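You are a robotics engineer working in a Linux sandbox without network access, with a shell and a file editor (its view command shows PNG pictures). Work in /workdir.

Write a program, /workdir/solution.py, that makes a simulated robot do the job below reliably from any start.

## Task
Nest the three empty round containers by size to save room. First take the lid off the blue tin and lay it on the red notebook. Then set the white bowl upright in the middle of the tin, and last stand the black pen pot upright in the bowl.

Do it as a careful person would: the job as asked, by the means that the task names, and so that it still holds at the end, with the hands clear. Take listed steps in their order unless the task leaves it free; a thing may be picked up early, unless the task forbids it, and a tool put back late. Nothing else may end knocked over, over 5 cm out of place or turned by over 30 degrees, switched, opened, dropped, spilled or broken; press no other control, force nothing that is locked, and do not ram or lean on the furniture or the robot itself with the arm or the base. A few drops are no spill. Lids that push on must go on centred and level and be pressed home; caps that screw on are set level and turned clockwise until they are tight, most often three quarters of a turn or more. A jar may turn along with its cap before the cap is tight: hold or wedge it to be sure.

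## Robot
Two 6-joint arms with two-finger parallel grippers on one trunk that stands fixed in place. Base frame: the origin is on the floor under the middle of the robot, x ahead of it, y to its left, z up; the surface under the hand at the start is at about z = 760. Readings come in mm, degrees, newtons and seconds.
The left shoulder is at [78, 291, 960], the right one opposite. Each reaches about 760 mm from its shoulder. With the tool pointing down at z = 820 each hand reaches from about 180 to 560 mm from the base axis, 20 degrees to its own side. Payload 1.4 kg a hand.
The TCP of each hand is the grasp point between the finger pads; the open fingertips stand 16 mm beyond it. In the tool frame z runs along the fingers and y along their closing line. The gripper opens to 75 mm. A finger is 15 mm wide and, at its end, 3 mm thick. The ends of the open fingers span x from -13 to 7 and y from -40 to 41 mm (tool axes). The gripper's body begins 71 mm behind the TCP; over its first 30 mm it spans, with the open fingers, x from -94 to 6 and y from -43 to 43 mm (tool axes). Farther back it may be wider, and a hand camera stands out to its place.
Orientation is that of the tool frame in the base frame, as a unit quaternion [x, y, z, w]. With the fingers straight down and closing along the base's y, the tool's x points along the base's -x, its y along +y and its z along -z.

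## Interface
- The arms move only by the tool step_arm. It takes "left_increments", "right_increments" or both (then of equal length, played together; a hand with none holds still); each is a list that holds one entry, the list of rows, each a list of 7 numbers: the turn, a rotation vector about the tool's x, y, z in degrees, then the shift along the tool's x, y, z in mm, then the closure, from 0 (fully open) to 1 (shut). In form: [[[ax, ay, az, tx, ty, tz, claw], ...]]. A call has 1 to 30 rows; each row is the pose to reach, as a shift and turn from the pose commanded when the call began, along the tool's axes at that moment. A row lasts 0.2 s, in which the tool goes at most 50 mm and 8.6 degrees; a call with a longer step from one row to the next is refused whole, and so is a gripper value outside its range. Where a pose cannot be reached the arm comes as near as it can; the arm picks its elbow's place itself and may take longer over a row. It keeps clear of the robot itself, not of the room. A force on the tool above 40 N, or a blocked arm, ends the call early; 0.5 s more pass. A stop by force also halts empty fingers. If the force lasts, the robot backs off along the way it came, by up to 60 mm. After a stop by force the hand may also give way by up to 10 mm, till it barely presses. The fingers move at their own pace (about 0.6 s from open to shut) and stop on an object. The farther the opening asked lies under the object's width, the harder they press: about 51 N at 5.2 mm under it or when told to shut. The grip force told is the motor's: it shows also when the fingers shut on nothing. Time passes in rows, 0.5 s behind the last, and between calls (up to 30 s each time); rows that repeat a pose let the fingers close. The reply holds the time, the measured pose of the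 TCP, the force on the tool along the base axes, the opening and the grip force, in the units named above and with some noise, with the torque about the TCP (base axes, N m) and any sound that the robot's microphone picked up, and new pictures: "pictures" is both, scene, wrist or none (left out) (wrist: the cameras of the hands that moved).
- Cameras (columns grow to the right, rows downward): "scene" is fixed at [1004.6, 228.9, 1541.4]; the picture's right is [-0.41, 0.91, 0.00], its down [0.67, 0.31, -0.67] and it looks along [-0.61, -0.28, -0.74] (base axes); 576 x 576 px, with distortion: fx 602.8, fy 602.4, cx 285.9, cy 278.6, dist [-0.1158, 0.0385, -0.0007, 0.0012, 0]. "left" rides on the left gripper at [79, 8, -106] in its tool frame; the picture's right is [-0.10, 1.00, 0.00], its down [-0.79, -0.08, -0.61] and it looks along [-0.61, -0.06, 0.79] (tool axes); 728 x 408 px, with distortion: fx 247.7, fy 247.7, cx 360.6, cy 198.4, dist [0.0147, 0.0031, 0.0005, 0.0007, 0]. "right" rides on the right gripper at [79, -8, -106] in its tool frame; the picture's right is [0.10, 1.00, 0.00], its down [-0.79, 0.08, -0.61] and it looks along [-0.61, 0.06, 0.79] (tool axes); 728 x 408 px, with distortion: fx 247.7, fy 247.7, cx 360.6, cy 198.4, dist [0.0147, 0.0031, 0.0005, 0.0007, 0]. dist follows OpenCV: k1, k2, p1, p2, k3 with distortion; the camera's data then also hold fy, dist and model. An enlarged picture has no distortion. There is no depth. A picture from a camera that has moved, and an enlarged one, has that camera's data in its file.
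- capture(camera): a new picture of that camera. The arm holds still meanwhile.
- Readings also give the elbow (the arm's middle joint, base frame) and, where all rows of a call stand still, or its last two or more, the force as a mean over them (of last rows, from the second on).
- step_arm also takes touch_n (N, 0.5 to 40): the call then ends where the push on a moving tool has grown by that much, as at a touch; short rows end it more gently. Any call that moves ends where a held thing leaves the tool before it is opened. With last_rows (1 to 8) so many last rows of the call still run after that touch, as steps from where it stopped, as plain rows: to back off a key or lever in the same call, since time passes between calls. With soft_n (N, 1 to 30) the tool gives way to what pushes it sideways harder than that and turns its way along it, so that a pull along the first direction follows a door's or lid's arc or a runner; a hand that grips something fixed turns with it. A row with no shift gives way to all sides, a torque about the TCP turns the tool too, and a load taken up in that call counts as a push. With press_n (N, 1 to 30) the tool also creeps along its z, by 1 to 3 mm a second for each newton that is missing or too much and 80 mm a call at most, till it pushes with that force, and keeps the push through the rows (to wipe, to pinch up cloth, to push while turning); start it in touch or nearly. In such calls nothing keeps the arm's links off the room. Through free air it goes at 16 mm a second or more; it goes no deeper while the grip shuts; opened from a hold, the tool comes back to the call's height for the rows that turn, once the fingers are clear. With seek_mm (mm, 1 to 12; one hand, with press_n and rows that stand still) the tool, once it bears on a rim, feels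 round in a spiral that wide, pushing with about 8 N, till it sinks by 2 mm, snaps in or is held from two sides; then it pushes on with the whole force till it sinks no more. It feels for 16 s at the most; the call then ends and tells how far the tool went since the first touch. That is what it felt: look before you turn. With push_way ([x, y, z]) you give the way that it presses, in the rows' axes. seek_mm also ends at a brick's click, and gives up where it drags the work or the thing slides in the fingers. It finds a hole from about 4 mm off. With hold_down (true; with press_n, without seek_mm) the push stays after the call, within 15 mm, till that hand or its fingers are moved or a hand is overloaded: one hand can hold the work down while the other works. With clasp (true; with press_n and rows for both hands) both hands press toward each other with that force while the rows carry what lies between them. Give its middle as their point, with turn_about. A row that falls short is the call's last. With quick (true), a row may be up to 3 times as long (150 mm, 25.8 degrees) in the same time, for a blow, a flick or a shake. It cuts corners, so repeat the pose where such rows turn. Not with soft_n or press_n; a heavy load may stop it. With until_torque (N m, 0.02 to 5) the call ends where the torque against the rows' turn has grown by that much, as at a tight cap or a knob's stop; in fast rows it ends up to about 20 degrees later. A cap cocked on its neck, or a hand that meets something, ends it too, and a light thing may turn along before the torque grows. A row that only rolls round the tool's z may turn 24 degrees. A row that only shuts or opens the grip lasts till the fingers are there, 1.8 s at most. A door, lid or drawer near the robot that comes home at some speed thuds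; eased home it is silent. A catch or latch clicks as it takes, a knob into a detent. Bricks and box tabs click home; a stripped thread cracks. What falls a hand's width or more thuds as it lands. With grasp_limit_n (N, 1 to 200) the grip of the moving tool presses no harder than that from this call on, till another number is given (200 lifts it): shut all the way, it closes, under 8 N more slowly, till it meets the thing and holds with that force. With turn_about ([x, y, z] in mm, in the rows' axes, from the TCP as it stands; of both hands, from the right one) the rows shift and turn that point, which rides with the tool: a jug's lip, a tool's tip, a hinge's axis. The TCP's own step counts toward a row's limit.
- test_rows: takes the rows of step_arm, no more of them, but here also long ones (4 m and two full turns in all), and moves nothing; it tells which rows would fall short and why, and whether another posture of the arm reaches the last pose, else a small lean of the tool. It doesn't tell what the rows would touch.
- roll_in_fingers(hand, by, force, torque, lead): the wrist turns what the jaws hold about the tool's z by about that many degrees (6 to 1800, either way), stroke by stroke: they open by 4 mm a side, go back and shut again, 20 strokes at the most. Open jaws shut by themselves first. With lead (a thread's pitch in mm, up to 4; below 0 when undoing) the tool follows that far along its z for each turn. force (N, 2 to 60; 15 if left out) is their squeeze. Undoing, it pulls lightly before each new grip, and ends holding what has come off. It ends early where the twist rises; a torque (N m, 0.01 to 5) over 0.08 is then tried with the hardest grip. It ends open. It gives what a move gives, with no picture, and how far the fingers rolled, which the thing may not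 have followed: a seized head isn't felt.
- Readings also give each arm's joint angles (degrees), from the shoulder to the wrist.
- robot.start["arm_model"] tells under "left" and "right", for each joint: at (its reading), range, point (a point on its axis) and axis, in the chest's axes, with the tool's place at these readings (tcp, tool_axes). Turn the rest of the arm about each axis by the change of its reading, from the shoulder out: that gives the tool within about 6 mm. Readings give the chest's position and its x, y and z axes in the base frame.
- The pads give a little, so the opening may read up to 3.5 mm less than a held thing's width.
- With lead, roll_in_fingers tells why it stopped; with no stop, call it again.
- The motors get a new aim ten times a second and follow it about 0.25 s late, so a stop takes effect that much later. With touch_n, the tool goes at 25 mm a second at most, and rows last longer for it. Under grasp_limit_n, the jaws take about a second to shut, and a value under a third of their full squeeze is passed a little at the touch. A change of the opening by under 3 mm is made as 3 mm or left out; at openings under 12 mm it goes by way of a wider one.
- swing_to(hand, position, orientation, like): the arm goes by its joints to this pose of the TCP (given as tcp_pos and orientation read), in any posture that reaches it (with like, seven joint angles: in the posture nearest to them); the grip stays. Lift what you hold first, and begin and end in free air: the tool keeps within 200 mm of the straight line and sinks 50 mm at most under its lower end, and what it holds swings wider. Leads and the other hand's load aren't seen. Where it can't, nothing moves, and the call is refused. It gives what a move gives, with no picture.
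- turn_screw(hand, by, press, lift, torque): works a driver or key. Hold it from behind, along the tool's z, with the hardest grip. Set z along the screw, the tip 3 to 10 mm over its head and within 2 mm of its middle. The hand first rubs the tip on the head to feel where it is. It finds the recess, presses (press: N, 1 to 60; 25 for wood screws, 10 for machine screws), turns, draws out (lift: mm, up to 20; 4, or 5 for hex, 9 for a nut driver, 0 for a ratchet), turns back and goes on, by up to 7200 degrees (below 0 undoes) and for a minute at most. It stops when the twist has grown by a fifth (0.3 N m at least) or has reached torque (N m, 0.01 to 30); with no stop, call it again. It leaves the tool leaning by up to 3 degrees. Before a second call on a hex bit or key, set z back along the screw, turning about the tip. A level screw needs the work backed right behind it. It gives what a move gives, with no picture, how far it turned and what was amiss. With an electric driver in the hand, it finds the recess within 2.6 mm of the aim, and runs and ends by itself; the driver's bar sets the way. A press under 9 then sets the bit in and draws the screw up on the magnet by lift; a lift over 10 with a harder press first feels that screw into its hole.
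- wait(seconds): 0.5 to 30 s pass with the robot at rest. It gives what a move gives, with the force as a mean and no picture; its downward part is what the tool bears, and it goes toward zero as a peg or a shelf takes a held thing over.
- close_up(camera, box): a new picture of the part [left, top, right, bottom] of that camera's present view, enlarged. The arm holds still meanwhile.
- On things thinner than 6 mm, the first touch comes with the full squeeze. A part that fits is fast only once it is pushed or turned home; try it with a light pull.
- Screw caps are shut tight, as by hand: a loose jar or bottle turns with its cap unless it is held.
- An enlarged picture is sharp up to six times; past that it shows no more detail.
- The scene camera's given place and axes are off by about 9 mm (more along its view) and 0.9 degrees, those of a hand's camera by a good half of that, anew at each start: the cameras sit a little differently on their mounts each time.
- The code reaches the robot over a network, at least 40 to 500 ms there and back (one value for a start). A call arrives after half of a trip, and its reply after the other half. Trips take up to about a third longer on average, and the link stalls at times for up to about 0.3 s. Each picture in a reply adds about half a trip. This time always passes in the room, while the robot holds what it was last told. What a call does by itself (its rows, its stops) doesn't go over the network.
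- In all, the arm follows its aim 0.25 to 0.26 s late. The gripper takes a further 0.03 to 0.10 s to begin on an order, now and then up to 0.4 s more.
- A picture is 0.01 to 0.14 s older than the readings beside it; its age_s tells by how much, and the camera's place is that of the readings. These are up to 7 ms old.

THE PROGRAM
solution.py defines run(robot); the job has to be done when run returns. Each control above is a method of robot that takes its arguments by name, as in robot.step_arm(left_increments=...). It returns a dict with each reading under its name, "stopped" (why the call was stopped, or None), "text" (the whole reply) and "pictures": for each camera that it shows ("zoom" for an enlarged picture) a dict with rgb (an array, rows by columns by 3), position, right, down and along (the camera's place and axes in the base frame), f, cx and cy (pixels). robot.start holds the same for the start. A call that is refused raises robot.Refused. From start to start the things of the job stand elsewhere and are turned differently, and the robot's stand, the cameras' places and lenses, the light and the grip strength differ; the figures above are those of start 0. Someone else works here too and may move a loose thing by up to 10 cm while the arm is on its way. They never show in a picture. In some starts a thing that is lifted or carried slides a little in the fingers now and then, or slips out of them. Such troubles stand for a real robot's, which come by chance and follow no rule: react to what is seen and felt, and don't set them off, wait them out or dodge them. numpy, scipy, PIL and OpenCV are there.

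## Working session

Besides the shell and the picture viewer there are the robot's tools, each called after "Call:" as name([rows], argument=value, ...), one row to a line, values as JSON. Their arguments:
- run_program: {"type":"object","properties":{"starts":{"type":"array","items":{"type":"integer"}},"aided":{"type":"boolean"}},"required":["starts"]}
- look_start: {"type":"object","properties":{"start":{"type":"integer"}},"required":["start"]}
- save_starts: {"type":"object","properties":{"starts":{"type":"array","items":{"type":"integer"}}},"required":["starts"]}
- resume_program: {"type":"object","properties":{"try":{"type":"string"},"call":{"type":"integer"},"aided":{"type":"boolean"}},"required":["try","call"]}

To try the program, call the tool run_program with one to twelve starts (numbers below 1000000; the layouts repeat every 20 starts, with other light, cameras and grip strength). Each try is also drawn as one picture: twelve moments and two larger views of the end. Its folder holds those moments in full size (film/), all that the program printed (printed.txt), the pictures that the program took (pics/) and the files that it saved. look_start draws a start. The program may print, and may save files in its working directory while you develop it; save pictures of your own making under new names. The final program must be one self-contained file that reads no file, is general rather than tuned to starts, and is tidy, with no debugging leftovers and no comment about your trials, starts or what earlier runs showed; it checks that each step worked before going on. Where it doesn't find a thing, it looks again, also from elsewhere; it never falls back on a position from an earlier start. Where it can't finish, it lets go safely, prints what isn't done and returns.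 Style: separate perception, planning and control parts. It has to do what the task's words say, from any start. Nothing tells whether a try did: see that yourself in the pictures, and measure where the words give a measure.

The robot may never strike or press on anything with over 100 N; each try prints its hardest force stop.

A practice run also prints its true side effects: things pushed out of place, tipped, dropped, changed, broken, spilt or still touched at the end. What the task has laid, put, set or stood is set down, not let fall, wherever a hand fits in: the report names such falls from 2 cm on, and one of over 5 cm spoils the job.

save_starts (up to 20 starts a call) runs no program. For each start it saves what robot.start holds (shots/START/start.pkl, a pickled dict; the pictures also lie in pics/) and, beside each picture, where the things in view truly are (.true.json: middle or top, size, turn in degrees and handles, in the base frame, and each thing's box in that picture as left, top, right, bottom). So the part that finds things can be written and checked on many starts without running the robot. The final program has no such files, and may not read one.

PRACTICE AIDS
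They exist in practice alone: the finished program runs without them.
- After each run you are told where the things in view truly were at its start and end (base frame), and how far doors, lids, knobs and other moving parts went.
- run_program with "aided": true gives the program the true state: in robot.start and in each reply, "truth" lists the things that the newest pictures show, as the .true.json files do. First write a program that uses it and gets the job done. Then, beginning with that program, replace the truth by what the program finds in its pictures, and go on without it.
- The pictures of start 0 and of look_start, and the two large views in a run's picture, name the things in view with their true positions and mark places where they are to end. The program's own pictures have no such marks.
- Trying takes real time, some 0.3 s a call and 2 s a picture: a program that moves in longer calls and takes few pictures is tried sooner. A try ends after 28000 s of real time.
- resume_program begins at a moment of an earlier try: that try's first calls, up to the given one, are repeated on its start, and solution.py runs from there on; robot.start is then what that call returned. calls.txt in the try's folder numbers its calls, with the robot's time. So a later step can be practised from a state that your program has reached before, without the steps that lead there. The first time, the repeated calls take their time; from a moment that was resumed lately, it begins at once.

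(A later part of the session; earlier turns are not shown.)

Call:
run_program(starts=[0,2,3,4,5,6,7,8,9,10,11,12], aided=true)

```text
start 0: the program ran to its end; ended at 198 s after 131 calls; force stops 0; side effects: none; picture: runs/008_start0/film.png
truly, at the start (base frame, mm): notions tin middle [476.0, -37.0, 785.0], turned -135.0 degrees; notebook middle [269.0, -152.0, 766.0], turned 132.0 degrees; button bowl middle [635.0, 177.0, 794.0], turned 34.0 degrees; pen pot middle [745.0, -80.0, 809.0], turned -43.0 degrees; button bowl top [635.0, 177.0, 768.0], turned 34.0 degrees; clear ruler middle [322.0, -596.0, 762.0], turned 121.0 degrees; pattern paper middle [393.0, -646.0, 760.0], its own corners [[226.0, -368.0, 762.0], [199.0, -902.0, 761.0], [557.0, -923.0, 768.0], [582.0, -389.0, 764.0]], 100% lying open; lid middle [476.0, -37.0, 813.0], turned -135.0 degrees
truly, at the end (base frame, mm): notions tin middle [476.0, -37.0, 785.0], turned -135.0 degrees; notebook middle [269.0, -152.0, 766.0], turned 132.0 degrees; button bowl middle [478.0, -40.0, 801.0], turned 12.0 degrees; pen pot middle [478.0, -40.0, 830.0], turned -9.0 degrees; button bowl top [478.0, -40.0, 775.0], turned 12.0 degrees; clear ruler middle [322.0, -596.0, 762.0], turned 121.0 degrees; pattern paper middle [393.0, -646.0, 760.0], its own corners [[226.0, -368.0, 762.0], [199.0, -902.0, 761.0], [557.0, -923.0, 768.0], [582.0, -389.0, 764.0]], 100% lying open; lid middle [277.0, -151.0, 790.0], turned -171.0 degrees
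[131] Done: the lid lies on the notebook, the bowl stands in the tin and the pen pot in the bowl.
calls 131 clock 194.6 real 302

start 2: the program ran to its end; ended at 246 s after 191 calls; force stops 0; side effects: notions tin was pushed out of place; picture: runs/008_start2/film.png
truly, at the start (base frame, mm): notions tin middle [511.0, -73.0, 785.0], turned -135.0 degrees; notebook middle [329.0, -288.0, 767.0], turned -165.0 degrees; button bowl middle [733.0, 98.0, 794.0], turned -101.0 degrees; pen pot middle [721.0, -136.0, 809.0], turned -144.0 degrees; button bowl top [733.0, 98.0, 768.0], turned -101.0 degrees; clear ruler middle [357.0, -632.0, 762.0], turned 122.0 degrees; lid middle [511.0, -73.0, 813.0], turned -135.0 degrees; pattern paper middle [429.0, -681.0, 760.0], its own corners [[261.0, -404.0, 761.0], [234.0, -938.0, 761.0], [593.0, -959.0, 768.0], [617.0, -425.0, 764.0]], 100% lying open
truly, at the end (base frame, mm): notions tin middle [445.0, -161.0, 785.0], turned -132.0 degrees; notebook middle [322.0, -290.0, 767.0], turned -163.0 degrees; button bowl middle [443.0, -159.0, 801.0], turned -165.0 degrees; pen pot middle [443.0, -159.0, 830.0], turned -147.0 degrees; button bowl top [443.0, -159.0, 775.0], turned -165.0 degrees; lid middle [320.0, -291.0, 790.0], turned -125.0 degrees; clear ruler middle [357.0, -632.0, 762.0], turned 122.0 degrees; pattern paper middle [429.0, -682.0, 760.0], its own corners [[261.0, -404.0, 761.0], [235.0, -938.0, 761.0], [593.0, -959.0, 768.0], [617.0, -425.0, 764.0]], 100% lying open
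[64] Setback: the bowl can't be carried to its place.
[68] Setback: the left arm stopped: it fell short.
[78] Setback: the tin is not where it was.
[191] Done: the lid lies on the notebook, the bowl stands in the tin and the pen pot in the bowl.
calls 191 clock 244.1 real 431

start 3: the program ran to its end; ended at 208 s after 161 calls; force stops 0; side effects: none; picture: runs/008_start3/film.png
truly, at the start (base frame, mm): notions tin middle [405.0, -108.0, 785.0], turned -135.0 degrees; notebook middle [287.0, -335.0, 767.0], turned 38.0 degrees; button bowl middle [588.0, 145.0, 794.0], turned -166.0 degrees; pen pot middle [669.0, -199.0, 809.0], turned 18.0 degrees; button bowl top [588.0, 145.0, 768.0], turned -166.0 degrees; lid middle [405.0, -108.0, 813.0], turned -135.0 degrees
truly, at the end (base frame, mm): notions tin middle [405.0, -108.0, 785.0], turned -135.0 degrees; notebook middle [287.0, -335.0, 766.0], turned 38.0 degrees; button bowl middle [405.0, -111.0, 801.0], turned 166.0 degrees; pen pot middle [405.0, -111.0, 830.0], turned 50.0 degrees; button bowl top [405.0, -111.0, 775.0], turned 166.0 degrees; lid middle [298.0, -332.0, 790.0], turned 157.0 degrees; clear ruler middle [251.0, -667.0, 762.0], turned 121.0 degrees; pattern paper middle [323.0, -717.0, 760.0], its own corners [[155.0, -439.0, 762.0], [128.0, -973.0, 761.0], [487.0, -994.0, 768.0], [511.0, -460.0, 764.0]], 100% lying open
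[50] Setback: the bowl is not where it was.
[161] Done: the lid lies on the notebook, the bowl stands in the tin and the pen pot in the bowl.
calls 161 clock 206.4 real 340

start 4: the program ran to its end; ended at 276 s after 154 calls; force stops 0; side effects: none; picture: runs/008_start4/film.png
truly, at the start (base frame, mm): notions tin middle [476.0, -37.0, 785.0], turned -135.0 degrees; notebook middle [395.0, -277.0, 767.0], turned -15.0 degrees; button bowl middle [686.0, 182.0, 794.0], turned -158.0 degrees; pen pot middle [674.0, -183.0, 809.0], turned 138.0 degrees; button bowl top [686.0, 182.0, 768.0], turned -158.0 degrees; clear ruler middle [321.0, -596.0, 762.0], turned 121.0 degrees; lid middle [476.0, -37.0, 813.0], turned -135.0 degrees; pattern paper middle [393.0, -646.0, 760.0], its own corners [[226.0, -368.0, 762.0], [199.0, -902.0, 761.0], [557.0, -923.0, 768.0], [582.0, -389.0, 764.0]], 100% lying open
truly, at the end (base frame, mm): notions tin middle [475.0, -37.0, 785.0], turned -135.0 degrees; notebook middle [395.0, -277.0, 766.0], turned -15.0 degrees; button bowl middle [476.0, -37.0, 801.0], turned 164.0 degrees; pen pot middle [476.0, -37.0, 830.0], turned 165.0 degrees; button bowl top [476.0, -37.0, 775.0], turned 164.0 degrees; clear ruler middle [321.0, -596.0, 762.0], turned 121.0 degrees; lid middle [400.0, -281.0, 790.0], turned -158.0 degrees; pattern paper middle [393.0, -646.0, 760.0], its own corners [[226.0, -368.0, 762.0], [199.0, -902.0, 761.0], [557.0, -923.0, 768.0], [582.0, -389.0, 764.0]], 100% lying open
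[57] Setback: the bowl is not where it was.
[154] Done: the lid lies on the notebook, the bowl stands in the tin and the pen pot in the bowl.
calls 154 clock 270.8 real 404

start 5: the program ran to its end; ended at 135 s after 115 calls; force stops 0; side effects: none; picture: runs/008_start5/film.png
truly, at the start (base frame, mm): notions tin middle [405.0, -108.0, 785.0], turned -135.0 degrees; notebook middle [289.0, -308.0, 766.0], turned -111.0 degrees; button bowl middle [542.0, 150.0, 794.0], turned -103.0 degrees; pen pot middle [640.0, -100.0, 809.0], turned 27.0 degrees; button bowl top [542.0, 150.0, 768.0], turned -103.0 degrees; clear ruler middle [251.0, -667.0, 762.0], turned 121.0 degrees; lid middle [405.0, -108.0, 813.0], turned -135.0 degrees; pattern paper middle [323.0, -717.0, 760.0], its own corners [[155.0, -439.0, 762.0], [128.0, -973.0, 761.0], [487.0, -994.0, 768.0], [511.0, -460.0, 764.0]], 100% lying open
truly, at the end (base frame, mm): notions tin middle [405.0, -108.0, 785.0], turned -135.0 degrees; notebook middle [289.0, -308.0, 766.0], turned -111.0 degrees; button bowl middle [542.0, 150.0, 794.0], turned -103.0 degrees; pen pot middle [640.0, -100.0, 809.0], turned 27.0 degrees; button bowl top [542.0, 150.0, 768.0], turned -103.0 degrees; lid middle [327.0, -247.0, 790.0], turned -149.0 degrees; clear ruler middle [251.0, -667.0, 762.0], turned 121.0 degrees; pattern paper middle [323.0, -717.0, 760.0], its own corners [[155.0, -439.0, 762.0], [128.0, -973.0, 761.0], [487.0, -994.0, 768.0], [511.0, -460.0, 764.0]], 100% lying open
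[18] Setback: no hand can take the lid to its place.
[32] Setback: no hand can take the lid to its place.
[66] Setback: the notebook is not where it was.
[73] Setback: there is no place for the lid.
[84] Setback: the notebook is not where it was.
[87] Setback: there is no place for the lid.
[90] Setback: there is no place for the lid.
[93] Setback: there is no place for the lid.
[95] Setback: there is no place for the lid.
[97] Setback: there is no place for the lid.
[99] Setback: there is no place for the lid.
[101] Setback: there is no place for the lid.
[103] Setback: there is no place for the lid.
[105] Setback: there is no place for the lid.
[107] Setback: there is no place for the lid.
[109] Setback: there is no place for the lid.
[111] Setback: there is no place for the lid.
[113] Setback: there is no place for the lid.
[113] Setback: there is no place for the lid.
[115] Not done: the lid is not in its place at the notebook.
[115] Not done: the bowl is not in its place at the tin.
[115] Not done: the pen pot is not in its place at the bowl.
calls 115 clock 135.1 real 246

start 6: the program ran to its end; ended at 235 s after 148 calls; force stops 0; side effects: none; picture: runs/008_start6/film.png
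truly, at the start (base frame, mm): notions tin middle [476.0, -37.0, 785.0], turned -135.0 degrees; notebook middle [282.0, -337.0, 767.0], turned -122.0 degrees; button bowl middle [639.0, 214.0, 794.0], turned -135.0 degrees; pen pot middle [721.0, -110.0, 809.0], turned -29.0 degrees; button bowl top [639.0, 214.0, 768.0], turned -135.0 degrees; lid middle [476.0, -37.0, 813.0], turned -135.0 degrees
truly, at the end (base frame, mm): notions tin middle [475.0, -37.0, 785.0], turned -135.0 degrees; notebook middle [282.0, -337.0, 766.0], turned -122.0 degrees; button bowl middle [475.0, -36.0, 801.0], turned -154.0 degrees; pen pot middle [476.0, -36.0, 830.0], turned -12.0 degrees; button bowl top [475.0, -36.0, 775.0], turned -154.0 degrees; lid middle [288.0, -339.0, 790.0], turned 158.0 degrees; clear ruler middle [321.0, -596.0, 762.0], turned 121.0 degrees; pattern paper middle [393.0, -646.0, 760.0], its own corners [[226.0, -368.0, 760.0], [199.0, -902.0, 761.0], [557.0, -923.0, 768.0], [582.0, -389.0, 764.0]], 100% lying open
[148] Done: the lid lies on the notebook, the bowl stands in the tin and the pen pot in the bowl.
calls 148 clock 231.7 real 351

start 7: the program ran to its end; ended at 293 s after 162 calls; force stops 0; side effects: none; picture: runs/008_start7/film.png
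truly, at the start (base frame, mm): notions tin middle [476.0, -108.0, 785.0], turned -135.0 degrees; notebook middle [318.0, -326.0, 767.0], turned -35.0 degrees; button bowl middle [687.0, -11.0, 794.0], turned 48.0 degrees; pen pot middle [718.0, -257.0, 809.0], turned -51.0 degrees; button bowl top [687.0, -11.0, 768.0], turned 48.0 degrees; lid middle [476.0, -108.0, 813.0], turned -135.0 degrees
truly, at the end (base frame, mm): notions tin middle [476.0, -108.0, 785.0], turned -135.0 degrees; notebook middle [318.0, -326.0, 766.0], turned -35.0 degrees; button bowl middle [476.0, -109.0, 801.0], turned 44.0 degrees; pen pot middle [476.0, -109.0, 830.0], turned -37.0 degrees; lid middle [327.0, -321.0, 790.0], turned 172.0 degrees; clear ruler middle [322.0, -667.0, 762.0], turned 121.0 degrees; pattern paper middle [393.0, -717.0, 760.0], its own corners [[226.0, -439.0, 762.0], [199.0, -973.0, 761.0], [557.0, -994.0, 768.0], [582.0, -460.0, 764.0]], 100% lying open
[68] Setback: the right arm stopped: stopped in row 7 (right hand): the held thing left the tool; the commanded pose is now the measured one.
[68] Setback: the bowl is no longer in the hand.
[162] Done: the lid lies on the notebook, the bowl stands in the tin and the pen pot in the bowl.
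calls 162 clock 287.9 real 406

start 8: the program ran to its end; ended at 212 s after 130 calls; force stops 0; side effects: none; picture: runs/008_start8/film.png
truly, at the start (base frame, mm): notions tin middle [440.0, -73.0, 785.0], turned -135.0 degrees; notebook middle [283.0, -310.0, 767.0], turned -39.0 degrees; button bowl middle [618.0, 126.0, 794.0], turned -13.0 degrees; pen pot middle [606.0, -155.0, 809.0], turned -69.0 degrees; button bowl top [618.0, 126.0, 768.0], turned -13.0 degrees; lid middle [440.0, -73.0, 813.0], turned -135.0 degrees
truly, at the end (base frame, mm): notions tin middle [440.0, -73.0, 785.0], turned -135.0 degrees; notebook middle [283.0, -310.0, 766.0], turned -39.0 degrees; button bowl middle [440.0, -75.0, 801.0], turned -36.0 degrees; pen pot middle [440.0, -75.0, 830.0], turned -57.0 degrees; button bowl top [440.0, -75.0, 775.0], turned -36.0 degrees; lid middle [288.0, -308.0, 790.0], turned 159.0 degrees; clear ruler middle [286.0, -632.0, 762.0], turned 121.0 degrees; pattern paper middle [358.0, -681.0, 760.0], its own corners [[191.0, -404.0, 762.0], [164.0, -938.0, 761.0], [522.0, -958.0, 768.0], [546.0, -424.0, 764.0]], 100% lying open
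[130] Done: the lid lies on the notebook, the bowl stands in the tin and the pen pot in the bowl.
calls 130 clock 207.9 real 320

start 9: the program ran to its end; ended at 270 s after 164 calls; force stops 0; side effects: none; picture: runs/008_start9/film.png
truly, at the start (base frame, mm): notions tin middle [513.0, -190.0, 785.0], turned -90.0 degrees; notebook middle [552.0, -488.0, 766.0], turned -52.0 degrees; button bowl middle [435.0, 63.0, 794.0], turned 22.0 degrees; pen pot middle [667.0, 64.0, 809.0], turned -106.0 degrees; button bowl top [435.0, 63.0, 768.0], turned 22.0 degrees; lid middle [513.0, -190.0, 813.0], turned -90.0 degrees
truly, at the end (base frame, mm): notions tin middle [512.0, -190.0, 785.0], turned -90.0 degrees; notebook middle [552.0, -488.0, 766.0], turned -52.0 degrees; button bowl middle [513.0, -190.0, 801.0], turned -8.0 degrees; pen pot middle [513.0, -190.0, 830.0], turned -126.0 degrees; button bowl top [513.0, -190.0, 775.0], turned -8.0 degrees; lid middle [562.0, -481.0, 790.0], turned -127.0 degrees
[164] Done: the lid lies on the notebook, the bowl stands in the tin and the pen pot in the bowl.
calls 164 clock 265.8 real 401

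start 10: the program ran to its end; ended at 962 s after 730 calls; force stops 0; side effects: none; picture: runs/008_start10/film.png
truly, at the start (base frame, mm): notions tin middle [405.0, -108.0, 785.0], turned -135.0 degrees; notebook middle [262.0, -398.0, 767.0], turned 33.0 degrees; button bowl middle [549.0, 185.0, 794.0], turned 10.0 degrees; pen pot middle [640.0, -122.0, 809.0], turned 170.0 degrees; button bowl top [549.0, 185.0, 768.0], turned 10.0 degrees; lid middle [405.0, -108.0, 813.0], turned -135.0 degrees
truly, at the end (base frame, mm): notions tin middle [405.0, -108.0, 785.0], turned -135.0 degrees; notebook middle [262.0, -398.0, 766.0], turned 33.0 degrees; button bowl middle [405.0, -110.0, 801.0], turned -21.0 degrees; pen pot middle [405.0, -110.0, 830.0], turned 115.0 degrees; button bowl top [405.0, -110.0, 775.0], turned -21.0 degrees; lid middle [295.0, -395.0, 790.0], turned 150.0 degrees; clear ruler middle [251.0, -667.0, 762.0], turned 121.0 degrees; pattern paper middle [323.0, -717.0, 760.0], its own corners [[155.0, -439.0, 762.0], [128.0, -973.0, 761.0], [487.0, -994.0, 768.0], [511.0, -460.0, 764.0]], 100% lying open
calls 730 clock 962.2 real 1461

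start 11: the program ran to its end; ended at 163 s after 127 calls; force stops 0; side effects: none; picture: runs/008_start11/film.png
truly, at the start (base frame, mm): notions tin middle [440.0, -73.0, 785.0], turned -135.0 degrees; notebook middle [351.0, -252.0, 766.0], turned -131.0 degrees; button bowl middle [571.0, 210.0, 794.0], turned -127.0 degrees; pen pot middle [697.0, -190.0, 809.0], turned 28.0 degrees; button bowl top [571.0, 210.0, 768.0], turned -127.0 degrees; clear ruler middle [286.0, -632.0, 762.0], turned 121.0 degrees; lid middle [440.0, -73.0, 813.0], turned -135.0 degrees; pattern paper middle [358.0, -681.0, 760.0], its own corners [[191.0, -404.0, 762.0], [164.0, -938.0, 761.0], [522.0, -959.0, 768.0], [546.0, -425.0, 764.0]], 100% lying open
truly, at the end (base frame, mm): notions tin middle [440.0, -72.0, 785.0], turned -135.0 degrees; notebook middle [351.0, -252.0, 766.0], turned -131.0 degrees; button bowl middle [438.0, -74.0, 801.0], turned -156.0 degrees; pen pot middle [438.0, -74.0, 830.0], turned 47.0 degrees; button bowl top [438.0, -74.0, 775.0], turned -156.0 degrees; lid middle [351.0, -252.0, 790.0], turned -158.0 degrees; clear ruler middle [286.0, -632.0, 762.0], turned 121.0 degrees; pattern paper middle [358.0, -681.0, 760.0], its own corners [[191.0, -404.0, 762.0], [164.0, -938.0, 761.0], [522.0, -959.0, 768.0], [546.0, -425.0, 764.0]], 100% lying open
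[127] Done: the lid lies on the notebook, the bowl stands in the tin and the pen pot in the bowl.
calls 127 clock 161.8 real 271

start 12: the program ran to its end; ended at 546 s after 258 calls; force stops 0; side effects: none; picture: runs/008_start12/film.png
truly, at the start (base frame, mm): notions tin middle [440.0, -73.0, 785.0], turned -135.0 degrees; notebook middle [295.0, -292.0, 766.0], turned 86.0 degrees; button bowl middle [609.0, 15.0, 794.0], turned 53.0 degrees; pen pot middle [726.0, -187.0, 809.0], turned 76.0 degrees; button bowl top [609.0, 15.0, 768.0], turned 53.0 degrees; lid middle [440.0, -73.0, 813.0], turned -135.0 degrees
truly, at the end (base frame, mm): notions tin middle [440.0, -73.0, 785.0], turned -135.0 degrees; notebook middle [295.0, -292.0, 766.0], turned 86.0 degrees; button bowl middle [440.0, -75.0, 801.0], turned 32.0 degrees; pen pot middle [726.0, -187.0, 809.0], turned 76.0 degrees; button bowl top [440.0, -75.0, 775.0], turned 32.0 degrees; lid middle [299.0, -285.0, 790.0], turned -134.0 degrees; clear ruler middle [286.0, -632.0, 762.0], turned 121.0 degrees; pattern paper middle [358.0, -681.0, 760.0], its own corners [[191.0, -404.0, 762.0], [164.0, -938.0, 761.0], [522.0, -958.0, 768.0], [546.0, -424.0, 764.0]], 100% lying open
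[53] Setback: the bowl is not where it was.
[66] Setback: the bowl is not where it was.
[77] Setback: the bowl is not where it was.
[88] Setback: the bowl is not where it was.
[99] Setback: the bowl is not where it was.
[110] Setback: the bowl is not where it was.
[121] Setback: the bowl is not where it was.
[132] Setback: the bowl is not where it was.
[145] Setback: the bowl is not where it was.
[161] Setback: the bowl is not where it was.
[217] Setback: the pen pot is not where it was.
[225] Setback: the pen pot is not where it was.
[233] Setback: the pen pot is not where it was.
[241] Setback: the pen pot is not where it was.
[249] Setback: the pen pot is not where it was.
[257] Setback: the pen pot is not where it was.
[258] Not done: the pen pot is not in its place at the bowl.
calls 258 clock 546.2 real 739
```

```bash
cd /workdir && sed -n '/^\[4[0-9] /,/^\[9[0-9] /p' runs/008_start2/trace.txt | cut -c1-220 | head -75
```

```text
[41 51s] look_around
[42 51s]   locate scene lid OK [ 329.6 -301.3  776.2] lean 0.6 d [ 1.9 -0.4  3.1] dt 0.2 seen 1.00 sup 1.00 sc 2.18 0.2s T [ 326. -289.  790.] foot 773.0 tilt 0
[43 51s]   locate scene tin OK [514.  -84.9 760.5] lean 1.1 d [-0.1 -0.1  0.5] dt 1.1 seen 1.00 sup 0.78 sc 1.76 0.3s T [510. -72. 785.] foot 760.0 tilt 0
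[44 51s]   locate scene bowl OK [738.8  81.3 761.3] lean 1.1 d [ 0.2 -0.8  1.3] dt 1.1 seen 1.00 sup 1.00 sc 2.60 0.2s T [733.  98. 794.] foot 760.0 tilt 0
[45 51s]   locate scene pen pot OK [ 723.1 -147.9  758.4] lean 0.8 d [-0.3  0.7 -1.6] dt 0.8 seen 1.00 sup 0.69 sc 0.70 0.5s T [ 721. -136.  809.] foot 760.0 tilt 0
[46 51s]   survey []tin [514.8 -84.8 760. ] 0.0; lid [ 329.6 -301.3  776.2] 0.6; bowl [738.2  83.4 760. ] 0.0; pen pot [ 724.3 -149.6  760. ] 0.0; notebook [ 328. -300.  773.] 0.0;
[46 51s] pick_up bowl
[46 51s]   grasps [('left', 3.0, 46), ('left', 3.0, 46), ('left', 3.3, 53)]
[48 59s]   locate left bowl OK [731.   95.  745.7] lean 2.5 d [ -4.8  10.1 -14.4] dt 2.5 seen 0.31 sup 1.00 sc 2.61 0.2s T [733.  98. 794.] foot 760.0 tilt 0
[48 59s]   learn left err [-0.1 -0.5 -0.3 -1.3 -0.9  0.1 -3.  -0.6  0.2]
[49 62s]   settle [662.8  47.2 863.2] miss [-0.6  1.1 -0. ] [ 0.1 -0.1  0.1] slack 16
[50 62s]   locate left bowl OK [738.6  87.8 764.1] lean 1.0 d [1.3 5.2 4.1] dt 1.0 seen 0.39 sup 0.97 sc 2.39 0.1s T [733.  98. 794.] foot 760.0 tilt 0
[50 62s]   learn left err [-0.4 -0.1 -0.1 -1.9 -0.6  0.8 -5.3 -3.1 -0.6]
[55 70s]   settle [675.5  48.  829.2] miss [ 1.4 -1.   3.3] [-0.3 -0.5  0.2] slack 11
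[56 70s]   locate left bowl OK [740.   84.7 761.5] lean 0.5 d [2.3 1.6 1.5] dt 0.5 seen 0.42 sup 0.85 sc 1.80 0.2s T [733.  98. 794.] foot 760.0 tilt 0
[56 70s]   learn left err [-0.5  0.1 -0.1 -2.2 -0.5  1.  -8.  -3.5 -0.9]
[58 73s]   settle [673.4  49.2 826. ] miss [-0.7  0.2  0.2] [ 0.2  0.1 -0.2] slack 7
[59 75s]   set_fingers (0.0,) width 4.1
[62 80s]   settle [674.7  50.3 852.7] miss [-0.8  0.7  0.5] [ 0.1  0.2 -0.1] slack -4
[63 80s]   locate left bowl OK [736.6  84.5 784.2] lean 1.8 d [ 1.3  0.9 -1.2] dt 1.6 seen 0.45 sup 0.91 sc 2.26 0.2s T [731.  97. 816.] foot 779.0 tilt 2
[64 80s]   locate scene bowl OK [736.2  80.8 783. ] lean 2.0 d [-0.5 -2.9 -1.1] dt 0.7 seen 0.89 sup 0.93 sc 2.29 0.3s T [731.  97. 816.] foot 779.0 tilt 2
[64 80s]   learn left err [-0.6  0.2 -0.  -2.4 -0.9  0.9 -8.4 -3.8 -1.1]
[64 80s] set_down tin
[64 80s] PRINT Setback: the bowl can't be carried to its place.
[65 80s]   locate left bowl OK [735.3  83.8 782.3] lean 2.0 d [-0.7  2.  -0.3] dt 0.2 seen 0.45 sup 0.88 sc 2.23 0.1s T [731.  97. 816.] foot 779.0 tilt 2
[66 80s]   locate scene bowl OK [736.1  80.6 783.2] lean 2.1 d [ 0.7 -3.   0.9] dt 0.3 seen 0.89 sup 0.94 sc 2.31 0.2s T [731.  97. 816.] foot 779.0 tilt 2
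[66 80s]   learn left err [-0.6  0.3  0.  -2.6 -1.   0.9 -8.2 -4.3 -1.2]
[68 85s] PRINT Setback: the left arm stopped: it fell short.
[69 85s]   locate left bowl OK [724.9  84.  808.5] lean 3.1 d [ 0.5 -1.   0.1] dt 0.3 seen 0.44 sup 0.88 sc 2.24 0.1s T [722. 100. 843.] foot 805.0 tilt 3
[70 85s]   locate scene bowl OK [722.8  85.4 804.9] lean 3.5 d [-1.6  1.3 -3.6] dt 0.4 seen 0.88 sup 0.93 sc 2.34 0.2s T [719. 101. 838.] foot 799.0 tilt 4
[70 85s]   learn left err [-0.6  0.3  0.  -2.4 -1.1  0.9 -8.3 -4.5 -1.4]
[72 88s]   locate scene lid OK [ 329.7 -301.3  776.2] lean 0.6 d [ 0. -0.  0.] dt 0.0 seen 1.00 sup 0.99 sc 2.19 0.2s T [ 326. -289.  790.] foot 773.0 tilt 0
[73 88s]   locate scene tin OK [514.  -84.9 760.4] lean 1.0 d [ 0.2 -0.2  0.4] dt 1.0 seen 1.00 sup 0.79 sc 1.76 0.3s T [510. -72. 785.] foot 760.0 tilt 0
[74 88s]   locate scene pen pot OK [ 723.2 -148.2  759.4] lean 1.1 d [ 0.   0.1 -0.6] dt 1.1 seen 1.00 sup 0.71 sc 0.68 0.3s T [ 721. -136.  809.] foot 760.0 tilt 0
[75 88s]   survey []tin [514.8 -84.9 760. ] 0.0; lid [ 329.7 -301.3  776.2] 0.6; bowl [723.6  83.8 807.5] 3.4; pen pot [ 724.4 -149.8  760. ] 0.0; notebook [ 328. -300.  773.] 0.0;
[75 88s] set_down tin
[77 94s]   locate left bowl OK [501.5 -48.3 785.3] lean 11.3 d [-1.7  0.1  3.6] dt 1.8 seen 0.34 sup 0.75 sc 1.95 0.2s T [512. -40. 816.] foot 767.0 tilt 9
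[78 94s]   locate scene bowl OK [514.1 -50.4 784.3] lean 7.7 d [10.2  1.2 -0.3] dt 3.6 seen 0.88 sup 1.00 sc 2.45 0.2s T [512. -41. 817.] foot 768.0 tilt 9
[78 94s]   learn left err [ -0.4   0.7  -1.5  -2.5   1.8  -1.7  -7.7 -10.8  -6. ]
[78 94s]   locate scene tin FAIL [507.5 -81.8 760. ] lean 0.0 d [-7.3  3.1 -0. ] dt 0.0 seen 0.75 sup 0.04 sc 0.03 0.2s T [ 445. -161.  785.] foot 760.0 tilt 0
[78 94s] PRINT Setback: the tin is not where it was.
[79 94s]   locate left bowl OK [509.6 -46.1 788. ] lean 11.1 d [-0.9  2.7  1.4] dt 0.7 seen 0.40 sup 0.78 sc 1.88 0.2s T [512. -41. 817.] foot 768.0 tilt 9
[80 94s]   locate scene bowl OK [514.2 -50.7 784.4] lean 7.6 d [ 1.9 -1.6 -2.9] dt 3.5 seen 0.86 sup 1.00 sc 2.45 0.2s T [512. -41. 817.] foot 768.0 tilt 9
[80 94s]   learn left err [ -0.5   0.9  -1.7  -3.5   2.1  -2.2  -7.7 -11.2  -7.1]
[81 98s] put_aside
[81 98s] set_down
[83 102s]   locate left bowl OK [668.1  22.  784.1] lean 2.6 d [ 2.2 -4.8 -4.8] dt 3.4 seen 0.45 sup 0.82 sc 1.96 0.2s T [653.  33. 821.] foot 784.0 tilt 2
[84 102s]   locate scene bowl OK [658.1  16.9 787.6] lean 2.8 d [-9.1 -4.5  3.4] dt 0.9 seen 0.82 sup 1.00 sc 2.54 0.3s T [653.  33. 821.] foot 784.0 tilt 2
[84 102s]   learn left err [  0.2   0.3  -0.7  -2.3  -0.9   0.5 -10.2 -11.4  -8.4]
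[85 104s]   settle [591.4  28.3 849.8] miss [-0.3 -0.8  0.2] [-0.1 -0.4  0.1] slack 35
[86 106s]   settle [592.2  29.2 851.4] miss [ 0.5 -0.   0.1] [0.2 0.  0.2] slack 35
[87 106s]   locate left bowl OK [666.3  24.  784.9] lean 0.5 d [ 0.3 -0.9 -0.2] dt 0.5 seen 0.45 sup 0.82 sc 1.78 0.2s T [662.  39. 823.] foot 786.0 tilt 2
[88 106s]   locate scene bowl OK [666.6  25.5 789.8] lean 0.8 d [1.1 0.8 5. ] dt 0.9 seen 0.88 sup 1.00 sc 2.51 0.2s T [662.  39. 823.] foot 786.0 tilt 2
[88 106s]   learn left err [  0.3   0.2  -0.8  -2.   -0.6   0.3 -10.3 -11.3  -8.2]
[89 108s]   settle [591.7  29.9 836.1] miss [0.2 0.  0.9] [ 0.1  0.1 -0.2] slack 36
[90 108s]   locate left bowl OK [664.1  25.  768.5] lean 0.4 d [-0.6 -0.2 -0.1] dt 0.2 seen 0.46 sup 0.82 sc 1.83 0.2s T [660.  38. 805.] foot 768.0 tilt 2
```

```bash
cd /workdir && head -90 runs/008_start5/trace.txt | cut -c1-220
```

```text
[0 0s]   fingers 0.95 [-0.1 -0.1  0.1]
[0 0s]   fingers 0.91 [-0.8  2.8  3.1]
[1 5s] look_around
[3 5s]   locate scene seated OK [404.4 -96.4 800.3] lean 0.4 d [4.4 3.5 4.3] dt 0.4 seen 1.00 sup 1.00 sc 2.06 0.2s T [ 405. -108.  813.] foot 796.0 tilt 0
[4 5s]   locate scene seated OK [404.5 -96.4 800.4] lean 0.5 d [-23.5  -8.5   4.4] dt 0.5 seen 1.00 sup 0.97 sc 2.05 0.2s T [ 405. -108.  813.] foot 796.0 tilt 0
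[5 5s]   locate scene lid OK [404.4 -96.6 800.3] lean 0.8 d [24.3 19.2 40.3] dt 0.8 seen 1.00 sup 0.88 sc 1.59 0.2s T [ 405. -108.  813.] foot 796.0 tilt 0
[6 5s]   locate scene lid OK [404.4 -96.6 800.4] lean 0.8 d [ 0.3 -0.8 40.4] dt 0.8 seen 1.00 sup 0.89 sc 1.58 0.3s T [ 405. -108.  813.] foot 796.0 tilt 0
[8 5s]   locate scene tin OK [409.6 -92.8 776.5] lean 0.7 d [10.1  6.9 16.5] dt 0.7 seen 1.00 sup 0.66 sc 1.37 0.2s T [ 405. -108.  785.] foot 760.0 tilt 0
[10 5s]   locate scene bowl OK [542.  159.6 764.2] lean 1.1 d [ 3.3 -0.4  4.2] dt 1.1 seen 1.00 sup 0.85 sc 2.06 0.2s T [542. 150. 794.] foot 760.0 tilt 0
[12 5s]   locate scene pen pot OK [637.2 -93.7 760.9] lean 1.5 d [ 3.1 -0.2  0.9] dt 1.5 seen 1.00 sup 0.61 sc 0.74 0.3s T [ 640. -100.  809.] foot 760.0 tilt 0
[13 5s]   survey ['lid']tin [409.6 -92.8 776.5] 0.7; bowl [542.  159.6 764.2] 1.1; pen pot [637.2 -93.7 760.9] 1.5; notebook [ 284. -300.  773.] 0.0;
[17 19s]   locate left lid OK [ 417.7 -127.9  791.1] lean 2.3 d [ 1.4 -7.4 31.1] dt 2.3 seen 0.48 sup 1.00 sc 1.82 0.3s T [ 405. -108.  813.] foot 796.0 tilt 0
[18 24s] pick_up lid
[18 24s]   grasps []
[18 24s] PRINT Setback: no hand can take the lid to its place.
[18 24s] look_around
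[19 24s]   locate scene lid FAIL [ 417.2 -153.   798.3] lean 4.8 d [ -0.7 -24.4   7.1] dt 2.5 seen 0.91 sup 0.13 sc 0.13 0.2s T [ 405. -108.  813.] foot 796.0 tilt 0
[20 24s]   find_tumbled lid False
[22 24s]   locate scene lid FAIL [ 385.7 -110.2  765.9] lean 1.3 d [6.  6.  5.9] dt 1.3 seen 0.11 sup 0.60 sc 1.32 0.1s T [ 405. -108.  813.] foot 796.0 tilt 0
[23 24s]   locate scene lid FAIL [ 376.5 -116.5  752.8] lean 0.0 d [-27.5 -20.5  -7.2] dt 0.0 seen 0.00 sup 0.00 sc 0.00 0.2s T [ 405. -108.  813.] foot 796.0 tilt 0
[24 24s]   locate scene tin OK [409.9 -92.8 776.8] lean 0.5 d [0.2 0.1 0.3] dt 0.2 seen 0.94 sup 0.69 sc 1.39 0.3s T [ 405. -108.  785.] foot 760.0 tilt 0
[25 24s]   locate scene bowl OK [542.  159.5 764.2] lean 1.1 d [ 0.  -0.   0.1] dt 0.1 seen 1.00 sup 0.84 sc 2.05 0.3s T [542. 150. 794.] foot 760.0 tilt 0
[26 24s]   locate scene pen pot OK [637.1 -94.  760.4] lean 1.4 d [-0.2 -0.3 -0.5] dt 0.1 seen 1.00 sup 0.61 sc 0.73 0.3s T [ 640. -100.  809.] foot 760.0 tilt 0
[27 24s]   survey ['lid']tin [409.9 -92.8 776.8] 0.5; bowl [575.1 183.  760. ] 0.0; pen pot [670.7 -68.7 751. ] 1.1; notebook [ 336. -260.  773.] 0.0; lid [ 450.4 -103.4  773.2] 3.2;
[31 37s]   locate left lid OK [ 416.6 -122.3  795.6] lean 2.2 d [ 0.3 -1.8 35.6] dt 2.2 seen 0.55 sup 0.88 sc 1.71 0.1s T [ 405. -108.  813.] foot 796.0 tilt 0
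[32 42s] pick_up lid
[32 42s]   grasps []
[32 42s] PRINT Setback: no hand can take the lid to its place.
[32 42s] look_around
[33 42s]   locate scene lid FAIL [ 427.3 -110.9  790.5] lean 2.5 d [11.1 11.6 -5.1] dt 1.6 seen 0.81 sup 0.11 sc 0.11 0.2s T [ 405. -108.  813.] foot 796.0 tilt 0
[34 42s]   find_tumbled lid False
[36 42s]   locate scene lid OK [436.7 -72.3 782.5] lean 3.2 d [16.  11.1 22.5] dt 3.2 seen 0.96 sup 0.91 sc 1.56 0.2s T [ 405. -108.  813.] foot 796.0 tilt 0
[37 42s]   locate scene lid OK [436.8 -72.3 782.8] lean 3.3 d [-7.9 -8.9 22.8] dt 3.3 seen 0.97 sup 0.90 sc 1.56 0.2s T [ 405. -108.  813.] foot 796.0 tilt 0
[38 42s]   locate scene tin FAIL [426.8 -73.6 763.1] lean 6.0 d [ 19.1  15.  -14. ] dt 5.5 seen 0.77 sup 0.24 sc 0.27 0.4s T [ 405. -108.  785.] foot 760.0 tilt 0
[40 42s]   locate scene tin OK [441.5 -67.9 757.9] lean 2.1 d [-3.2 -1.6 -2.2] dt 2.1 seen 0.70 sup 0.69 sc 1.42 0.3s T [ 405. -108.  785.] foot 760.0 tilt 0
[41 42s]   locate scene bowl OK [575.5 184.6 758.1] lean 1.7 d [-0.6 -0.1 -1.9] dt 1.7 seen 1.00 sup 0.85 sc 2.05 0.3s T [542. 150. 794.] foot 760.0 tilt 0
[42 42s]   locate scene pen pot OK [673.7 -65.1 754.6] lean 3.2 d [0.7 1.  3.5] dt 2.1 seen 1.00 sup 0.69 sc 0.78 0.4s T [ 640. -100.  809.] foot 760.0 tilt 0
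[43 42s]   survey ['lid']tin [441.5 -67.9 757.9] 2.1; bowl [575.1 183.  760. ] 0.0; pen pot [673.7 -65.1 754.6] 3.2; notebook [ 336. -260.  773.] 0.0; lid [ 416.6 -122.3  795.6] 2.2;
[47 57s]   locate left lid OK [ 414.9 -115.5  800.3] lean 1.8 d [-1.4  4.8 40.3] dt 1.8 seen 0.93 sup 0.89 sc 1.55 0.4s T [ 405. -108.  813.] foot 796.0 tilt 0
[48 62s] pick_up lid
[48 62s]   grasps [('right', 3.3, 15), ('right', 3.5, 22), ('right', 3.6, 8)]
[50 66s]   locate right lid OK [ 400.7 -110.6  796. ] lean 2.3 d [-13.2   4.8  -4.4] dt 3.5 seen 0.71 sup 1.00 sc 2.02 0.2s T [ 405. -108.  813.] foot 796.0 tilt 0
[50 66s]   learn right err [ 0.  -0.5 -0.2 -1.6 -1.9 -0.4 -3.9 -1.9 -0.3]
[52 71s]   settle [ 409.4 -116.2  879.3] miss [-0.3  1.2  1.4] [-0.3  0.1 -0.1] slack 41
[53 71s]   locate right lid OK [ 414.6 -112.9  800.2] lean 1.2 d [-0.2  2.6 -0.1] dt 0.6 seen 0.69 sup 1.00 sc 2.07 0.2s T [ 405. -108.  813.] foot 796.0 tilt 0
[53 71s]   learn right err [-0.  -0.5 -0.1 -1.9 -2.3 -0.5 -5.6 -3.3 -0.5]
[54 74s]   settle [ 411.2 -117.1  838.4] miss [-0.1  0.4  0.3] [ 0.1 -0.3 -0. ] slack 49
[55 74s]   locate right lid OK [ 414.7 -115.4  800. ] lean 1.6 d [-0.2  0.1 -0.3] dt 0.2 seen 0.70 sup 0.90 sc 1.80 0.1s T [ 405. -108.  813.] foot 796.0 tilt 0
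[55 74s]   learn right err [-0.  -0.6 -0.1 -2.  -2.4 -0.5 -6.  -3.4 -0.5]
[57 78s]   settle [ 411.9 -116.7  837.9] miss [ 0.6  0.7 -0.1] [-0.4 -0.1 -0. ] slack 49
[58 79s]   set_fingers (0.0,) width 19.6
[60 83s]   settle [ 411.9 -117.   863.9] miss [-0.1 -0.1  0.9] [ 0.  0. -0.] slack 43
[61 83s]   locate right lid OK [ 415.6 -115.7  826.7] lean 1.7 d [ 0.8 -0.   0.4] dt 0.1 seen 0.65 sup 0.92 sc 1.84 0.2s T [ 405. -108.  839.] foot 822.0 tilt 0
[62 83s]   locate scene lid FAIL [ 432.4 -113.2  819. ] lean 1.3 d [17.5  2.2 -7.7] dt 2.8 seen 0.71 sup 0.18 sc 0.17 0.2s T [ 405. -108.  839.] foot 822.0 tilt 0
[62 83s] set_down notebook
[64 88s]   locate right lid OK [ 342.5 -255.9  799.8] lean 8.9 d [ 1.   1.2 -0.1] dt 8.2 seen 0.68 sup 1.00 sc 2.06 0.1s T [ 333. -247.  814.] foot 781.0 tilt 10
[65 88s]   locate scene lid FAIL [ 331.7 -266.6  814.4] lean 10.9 d [-11.4 -10.7  14.5] dt 2.5 seen 0.65 sup 0.15 sc 0.15 0.2s T [ 333. -247.  814.] foot 781.0 tilt 10
[66 88s] PRINT Setback: the notebook is not where it was.
[67 88s]   locate right lid OK [ 342.3 -256.   799.7] lean 9.0 d [-0.2 -0.1 -0.1] dt 0.1 seen 0.68 sup 1.00 sc 2.06 0.3s T [ 333. -247.  814.] foot 781.0 tilt 10
[68 88s]   locate scene lid FAIL [ 331.5 -270.1  813.2] lean 11.6 d [-10.9 -14.9  13.3] dt 3.0 seen 0.65 sup 0.25 sc 0.27 0.2s T [ 333. -247.  814.] foot 781.0 tilt 10
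[70 94s]   locate scene tin OK [437.1 -70.9 746.2] lean 1.8 d [ -4.3  -2.7 -11.7] dt 0.3 seen 1.00 sup 0.73 sc 1.75 0.3s T [ 404. -108.  785.] foot 760.0 tilt 0
[71 94s]   locate scene bowl OK [575.5 184.6 758.2] lean 1.6 d [-0.6 -0.1 -1.8] dt 1.6 seen 1.00 sup 0.84 sc 2.03 0.4s T [542. 150. 794.] foot 760.0 tilt 0
[72 94s]   locate scene pen pot OK [670.9 -68.5 751.5] lean 1.0 d [-0.5 -0.8 -2.9] dt 2.2 seen 1.00 sup 0.67 sc 0.75 0.5s T [ 640. -100.  809.] foot 760.0 tilt 0
[73 94s]   survey ['notebook']tin [437.1 -70.9 746.2] 1.8; bowl [575.1 183.  760. ] 0.0; pen pot [670.9 -68.5 751.5] 1.0; notebook [ 336. -260.  773.] 0.0; lid [ 342.3 -256.   799.7] 9.0;
[73 94s] put_aside
[73 94s] PRINT Setback: there is no place for the lid.
[74 94s]   locate right lid OK [ 340.6 -256.3  839.1] lean 8.7 d [ 0.3 -0.   0.3] dt 0.1 seen 0.68 sup 1.00 sc 2.09 0.2s T [ 331. -248.  853.] foot 820.0 tilt 9
[75 94s]   locate scene lid FAIL [ 345.5 -254.3  829.5] lean 9.9 d [ 4.9  1.5 -9.7] dt 1.9 seen 0.79 sup 0.17 sc 0.16 0.2s T [ 331. -248.  853.] foot 820.0 tilt 9
[77 100s]   locate scene tin OK [437.1 -71.  746.2] lean 1.8 d [-0. -0.  0.] dt 0.1 seen 1.00 sup 0.74 sc 1.75 0.3s T [ 404. -108.  785.] foot 760.0 tilt 0
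[78 100s]   locate scene bowl OK [575.5 184.6 758.2] lean 1.6 d [-0.6 -0.1 -1.8] dt 1.6 seen 1.00 sup 0.84 sc 2.04 0.2s T [542. 150. 794.] foot 760.0 tilt 0
[79 100s]   locate scene pen pot OK [670.7 -68.7 750.9] lean 1.0 d [-0.2 -0.3 -0.6] dt 0.0 seen 1.00 sup 0.64 sc 0.76 0.4s T [ 640. -100.  809.] foot 760.0 tilt 0
[80 100s]   survey []tin [437.1 -71.  746.2] 1.8; bowl [575.1 183.  760. ] 0.0; pen pot [670.7 -68.7 750.9] 1.0; notebook [ 332. -260.  773.] 0.0; lid [ 340.6 -256.3  839.1] 8.7;
[80 100s] set_down notebook
[82 105s]   locate right lid OK [ 333.2 -262.   796.8] lean 0.8 d [-0.1  0.1 -0.3] dt 0.1 seen 0.68 sup 0.97 sc 2.05 0.1s T [ 326. -253.  811.] foot 793.0 tilt 1
[83 105s]   locate scene lid FAIL [ 326.1 -273.5  808.5] lean 6.1 d [ -8.6 -11.4  11.6] dt 5.4 seen 0.63 sup 0.27 sc 0.21 0.3s T [ 326. -253.  811.] foot 793.0 tilt 1
[84 105s] PRINT Setback: the notebook is not where it was.
[85 105s]   locate right lid OK [ 333.1 -262.   796.8] lean 0.7 d [-0.1 -0.  -0. ] dt 0.0 seen 0.67 sup 0.97 sc 2.06 0.2s T [ 326. -253.  811.] foot 792.0 tilt 1
[86 105s]   locate scene lid FAIL [ 331.3 -270.1  811.6] lean 2.1 d [-2.2 -8.  14.9] dt 1.5 seen 0.63 sup 0.25 sc 0.18 0.2s T [ 326. -253.  811.] foot 792.0 tilt 1
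[87 110s] put_aside
[87 110s] PRINT Setback: there is no place for the lid.
[88 110s]   locate right lid OK [ 332.3 -261.6  837.7] lean 0.9 d [-0.   0.3  0.4] dt 0.2 seen 0.68 sup 1.00 sc 2.03 0.1s T [ 326. -253.  852.] foot 833.0 tilt 1
[89 110s]   locate scene lid FAIL [ 343.7 -263.6  831.4] lean 1.7 d [11.8 -1.9 -6.3] dt 1.4 seen 0.71 sup 0.07 sc 0.12 0.2s T [ 326. -252.  852.] foot 833.0 tilt 1
[90 114s] put_aside
[90 114s] PRINT Setback: there is no place for the lid.
[91 114s]   locate right lid OK [ 331.2 -261.7  877. ] lean 0.8 d [-0.2  0.1 -0.1] dt 0.1 seen 0.68 sup 1.00 sc 2.03 0.1s T [ 325. -252.  891.] foot 873.0 tilt 1
[92 114s]   locate scene lid FAIL [ 316.3 -254.9  873.6] lean 2.0 d [-15.3   6.9  -3.4] dt 1.5 seen 0.63 sup 0.17 sc 0.19 0.2s T [ 325. -252.  891.] foot 873.0 tilt 1
[93 118s] put_aside
[93 118s] PRINT Setback: there is no place for the lid.
[94 118s]   locate right lid OK [ 330.7 -261.5  917.9] lean 0.7 d [ 0.4  0.  -0.2] dt 0.1 seen 0.70 sup 1.00 sc 1.98 0.2s T [ 324. -252.  932.] foot 913.0 tilt 1
[95 118s]   locate scene lid FAIL [ 338.7 -273.7  919.2] lean 0.5 d [  8.  -12.4   1.4] dt 0.9 seen 0.66 sup 0.15 sc 0.06 0.2s T [ 325. -252.  932.] foot 914.0 tilt 1
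```

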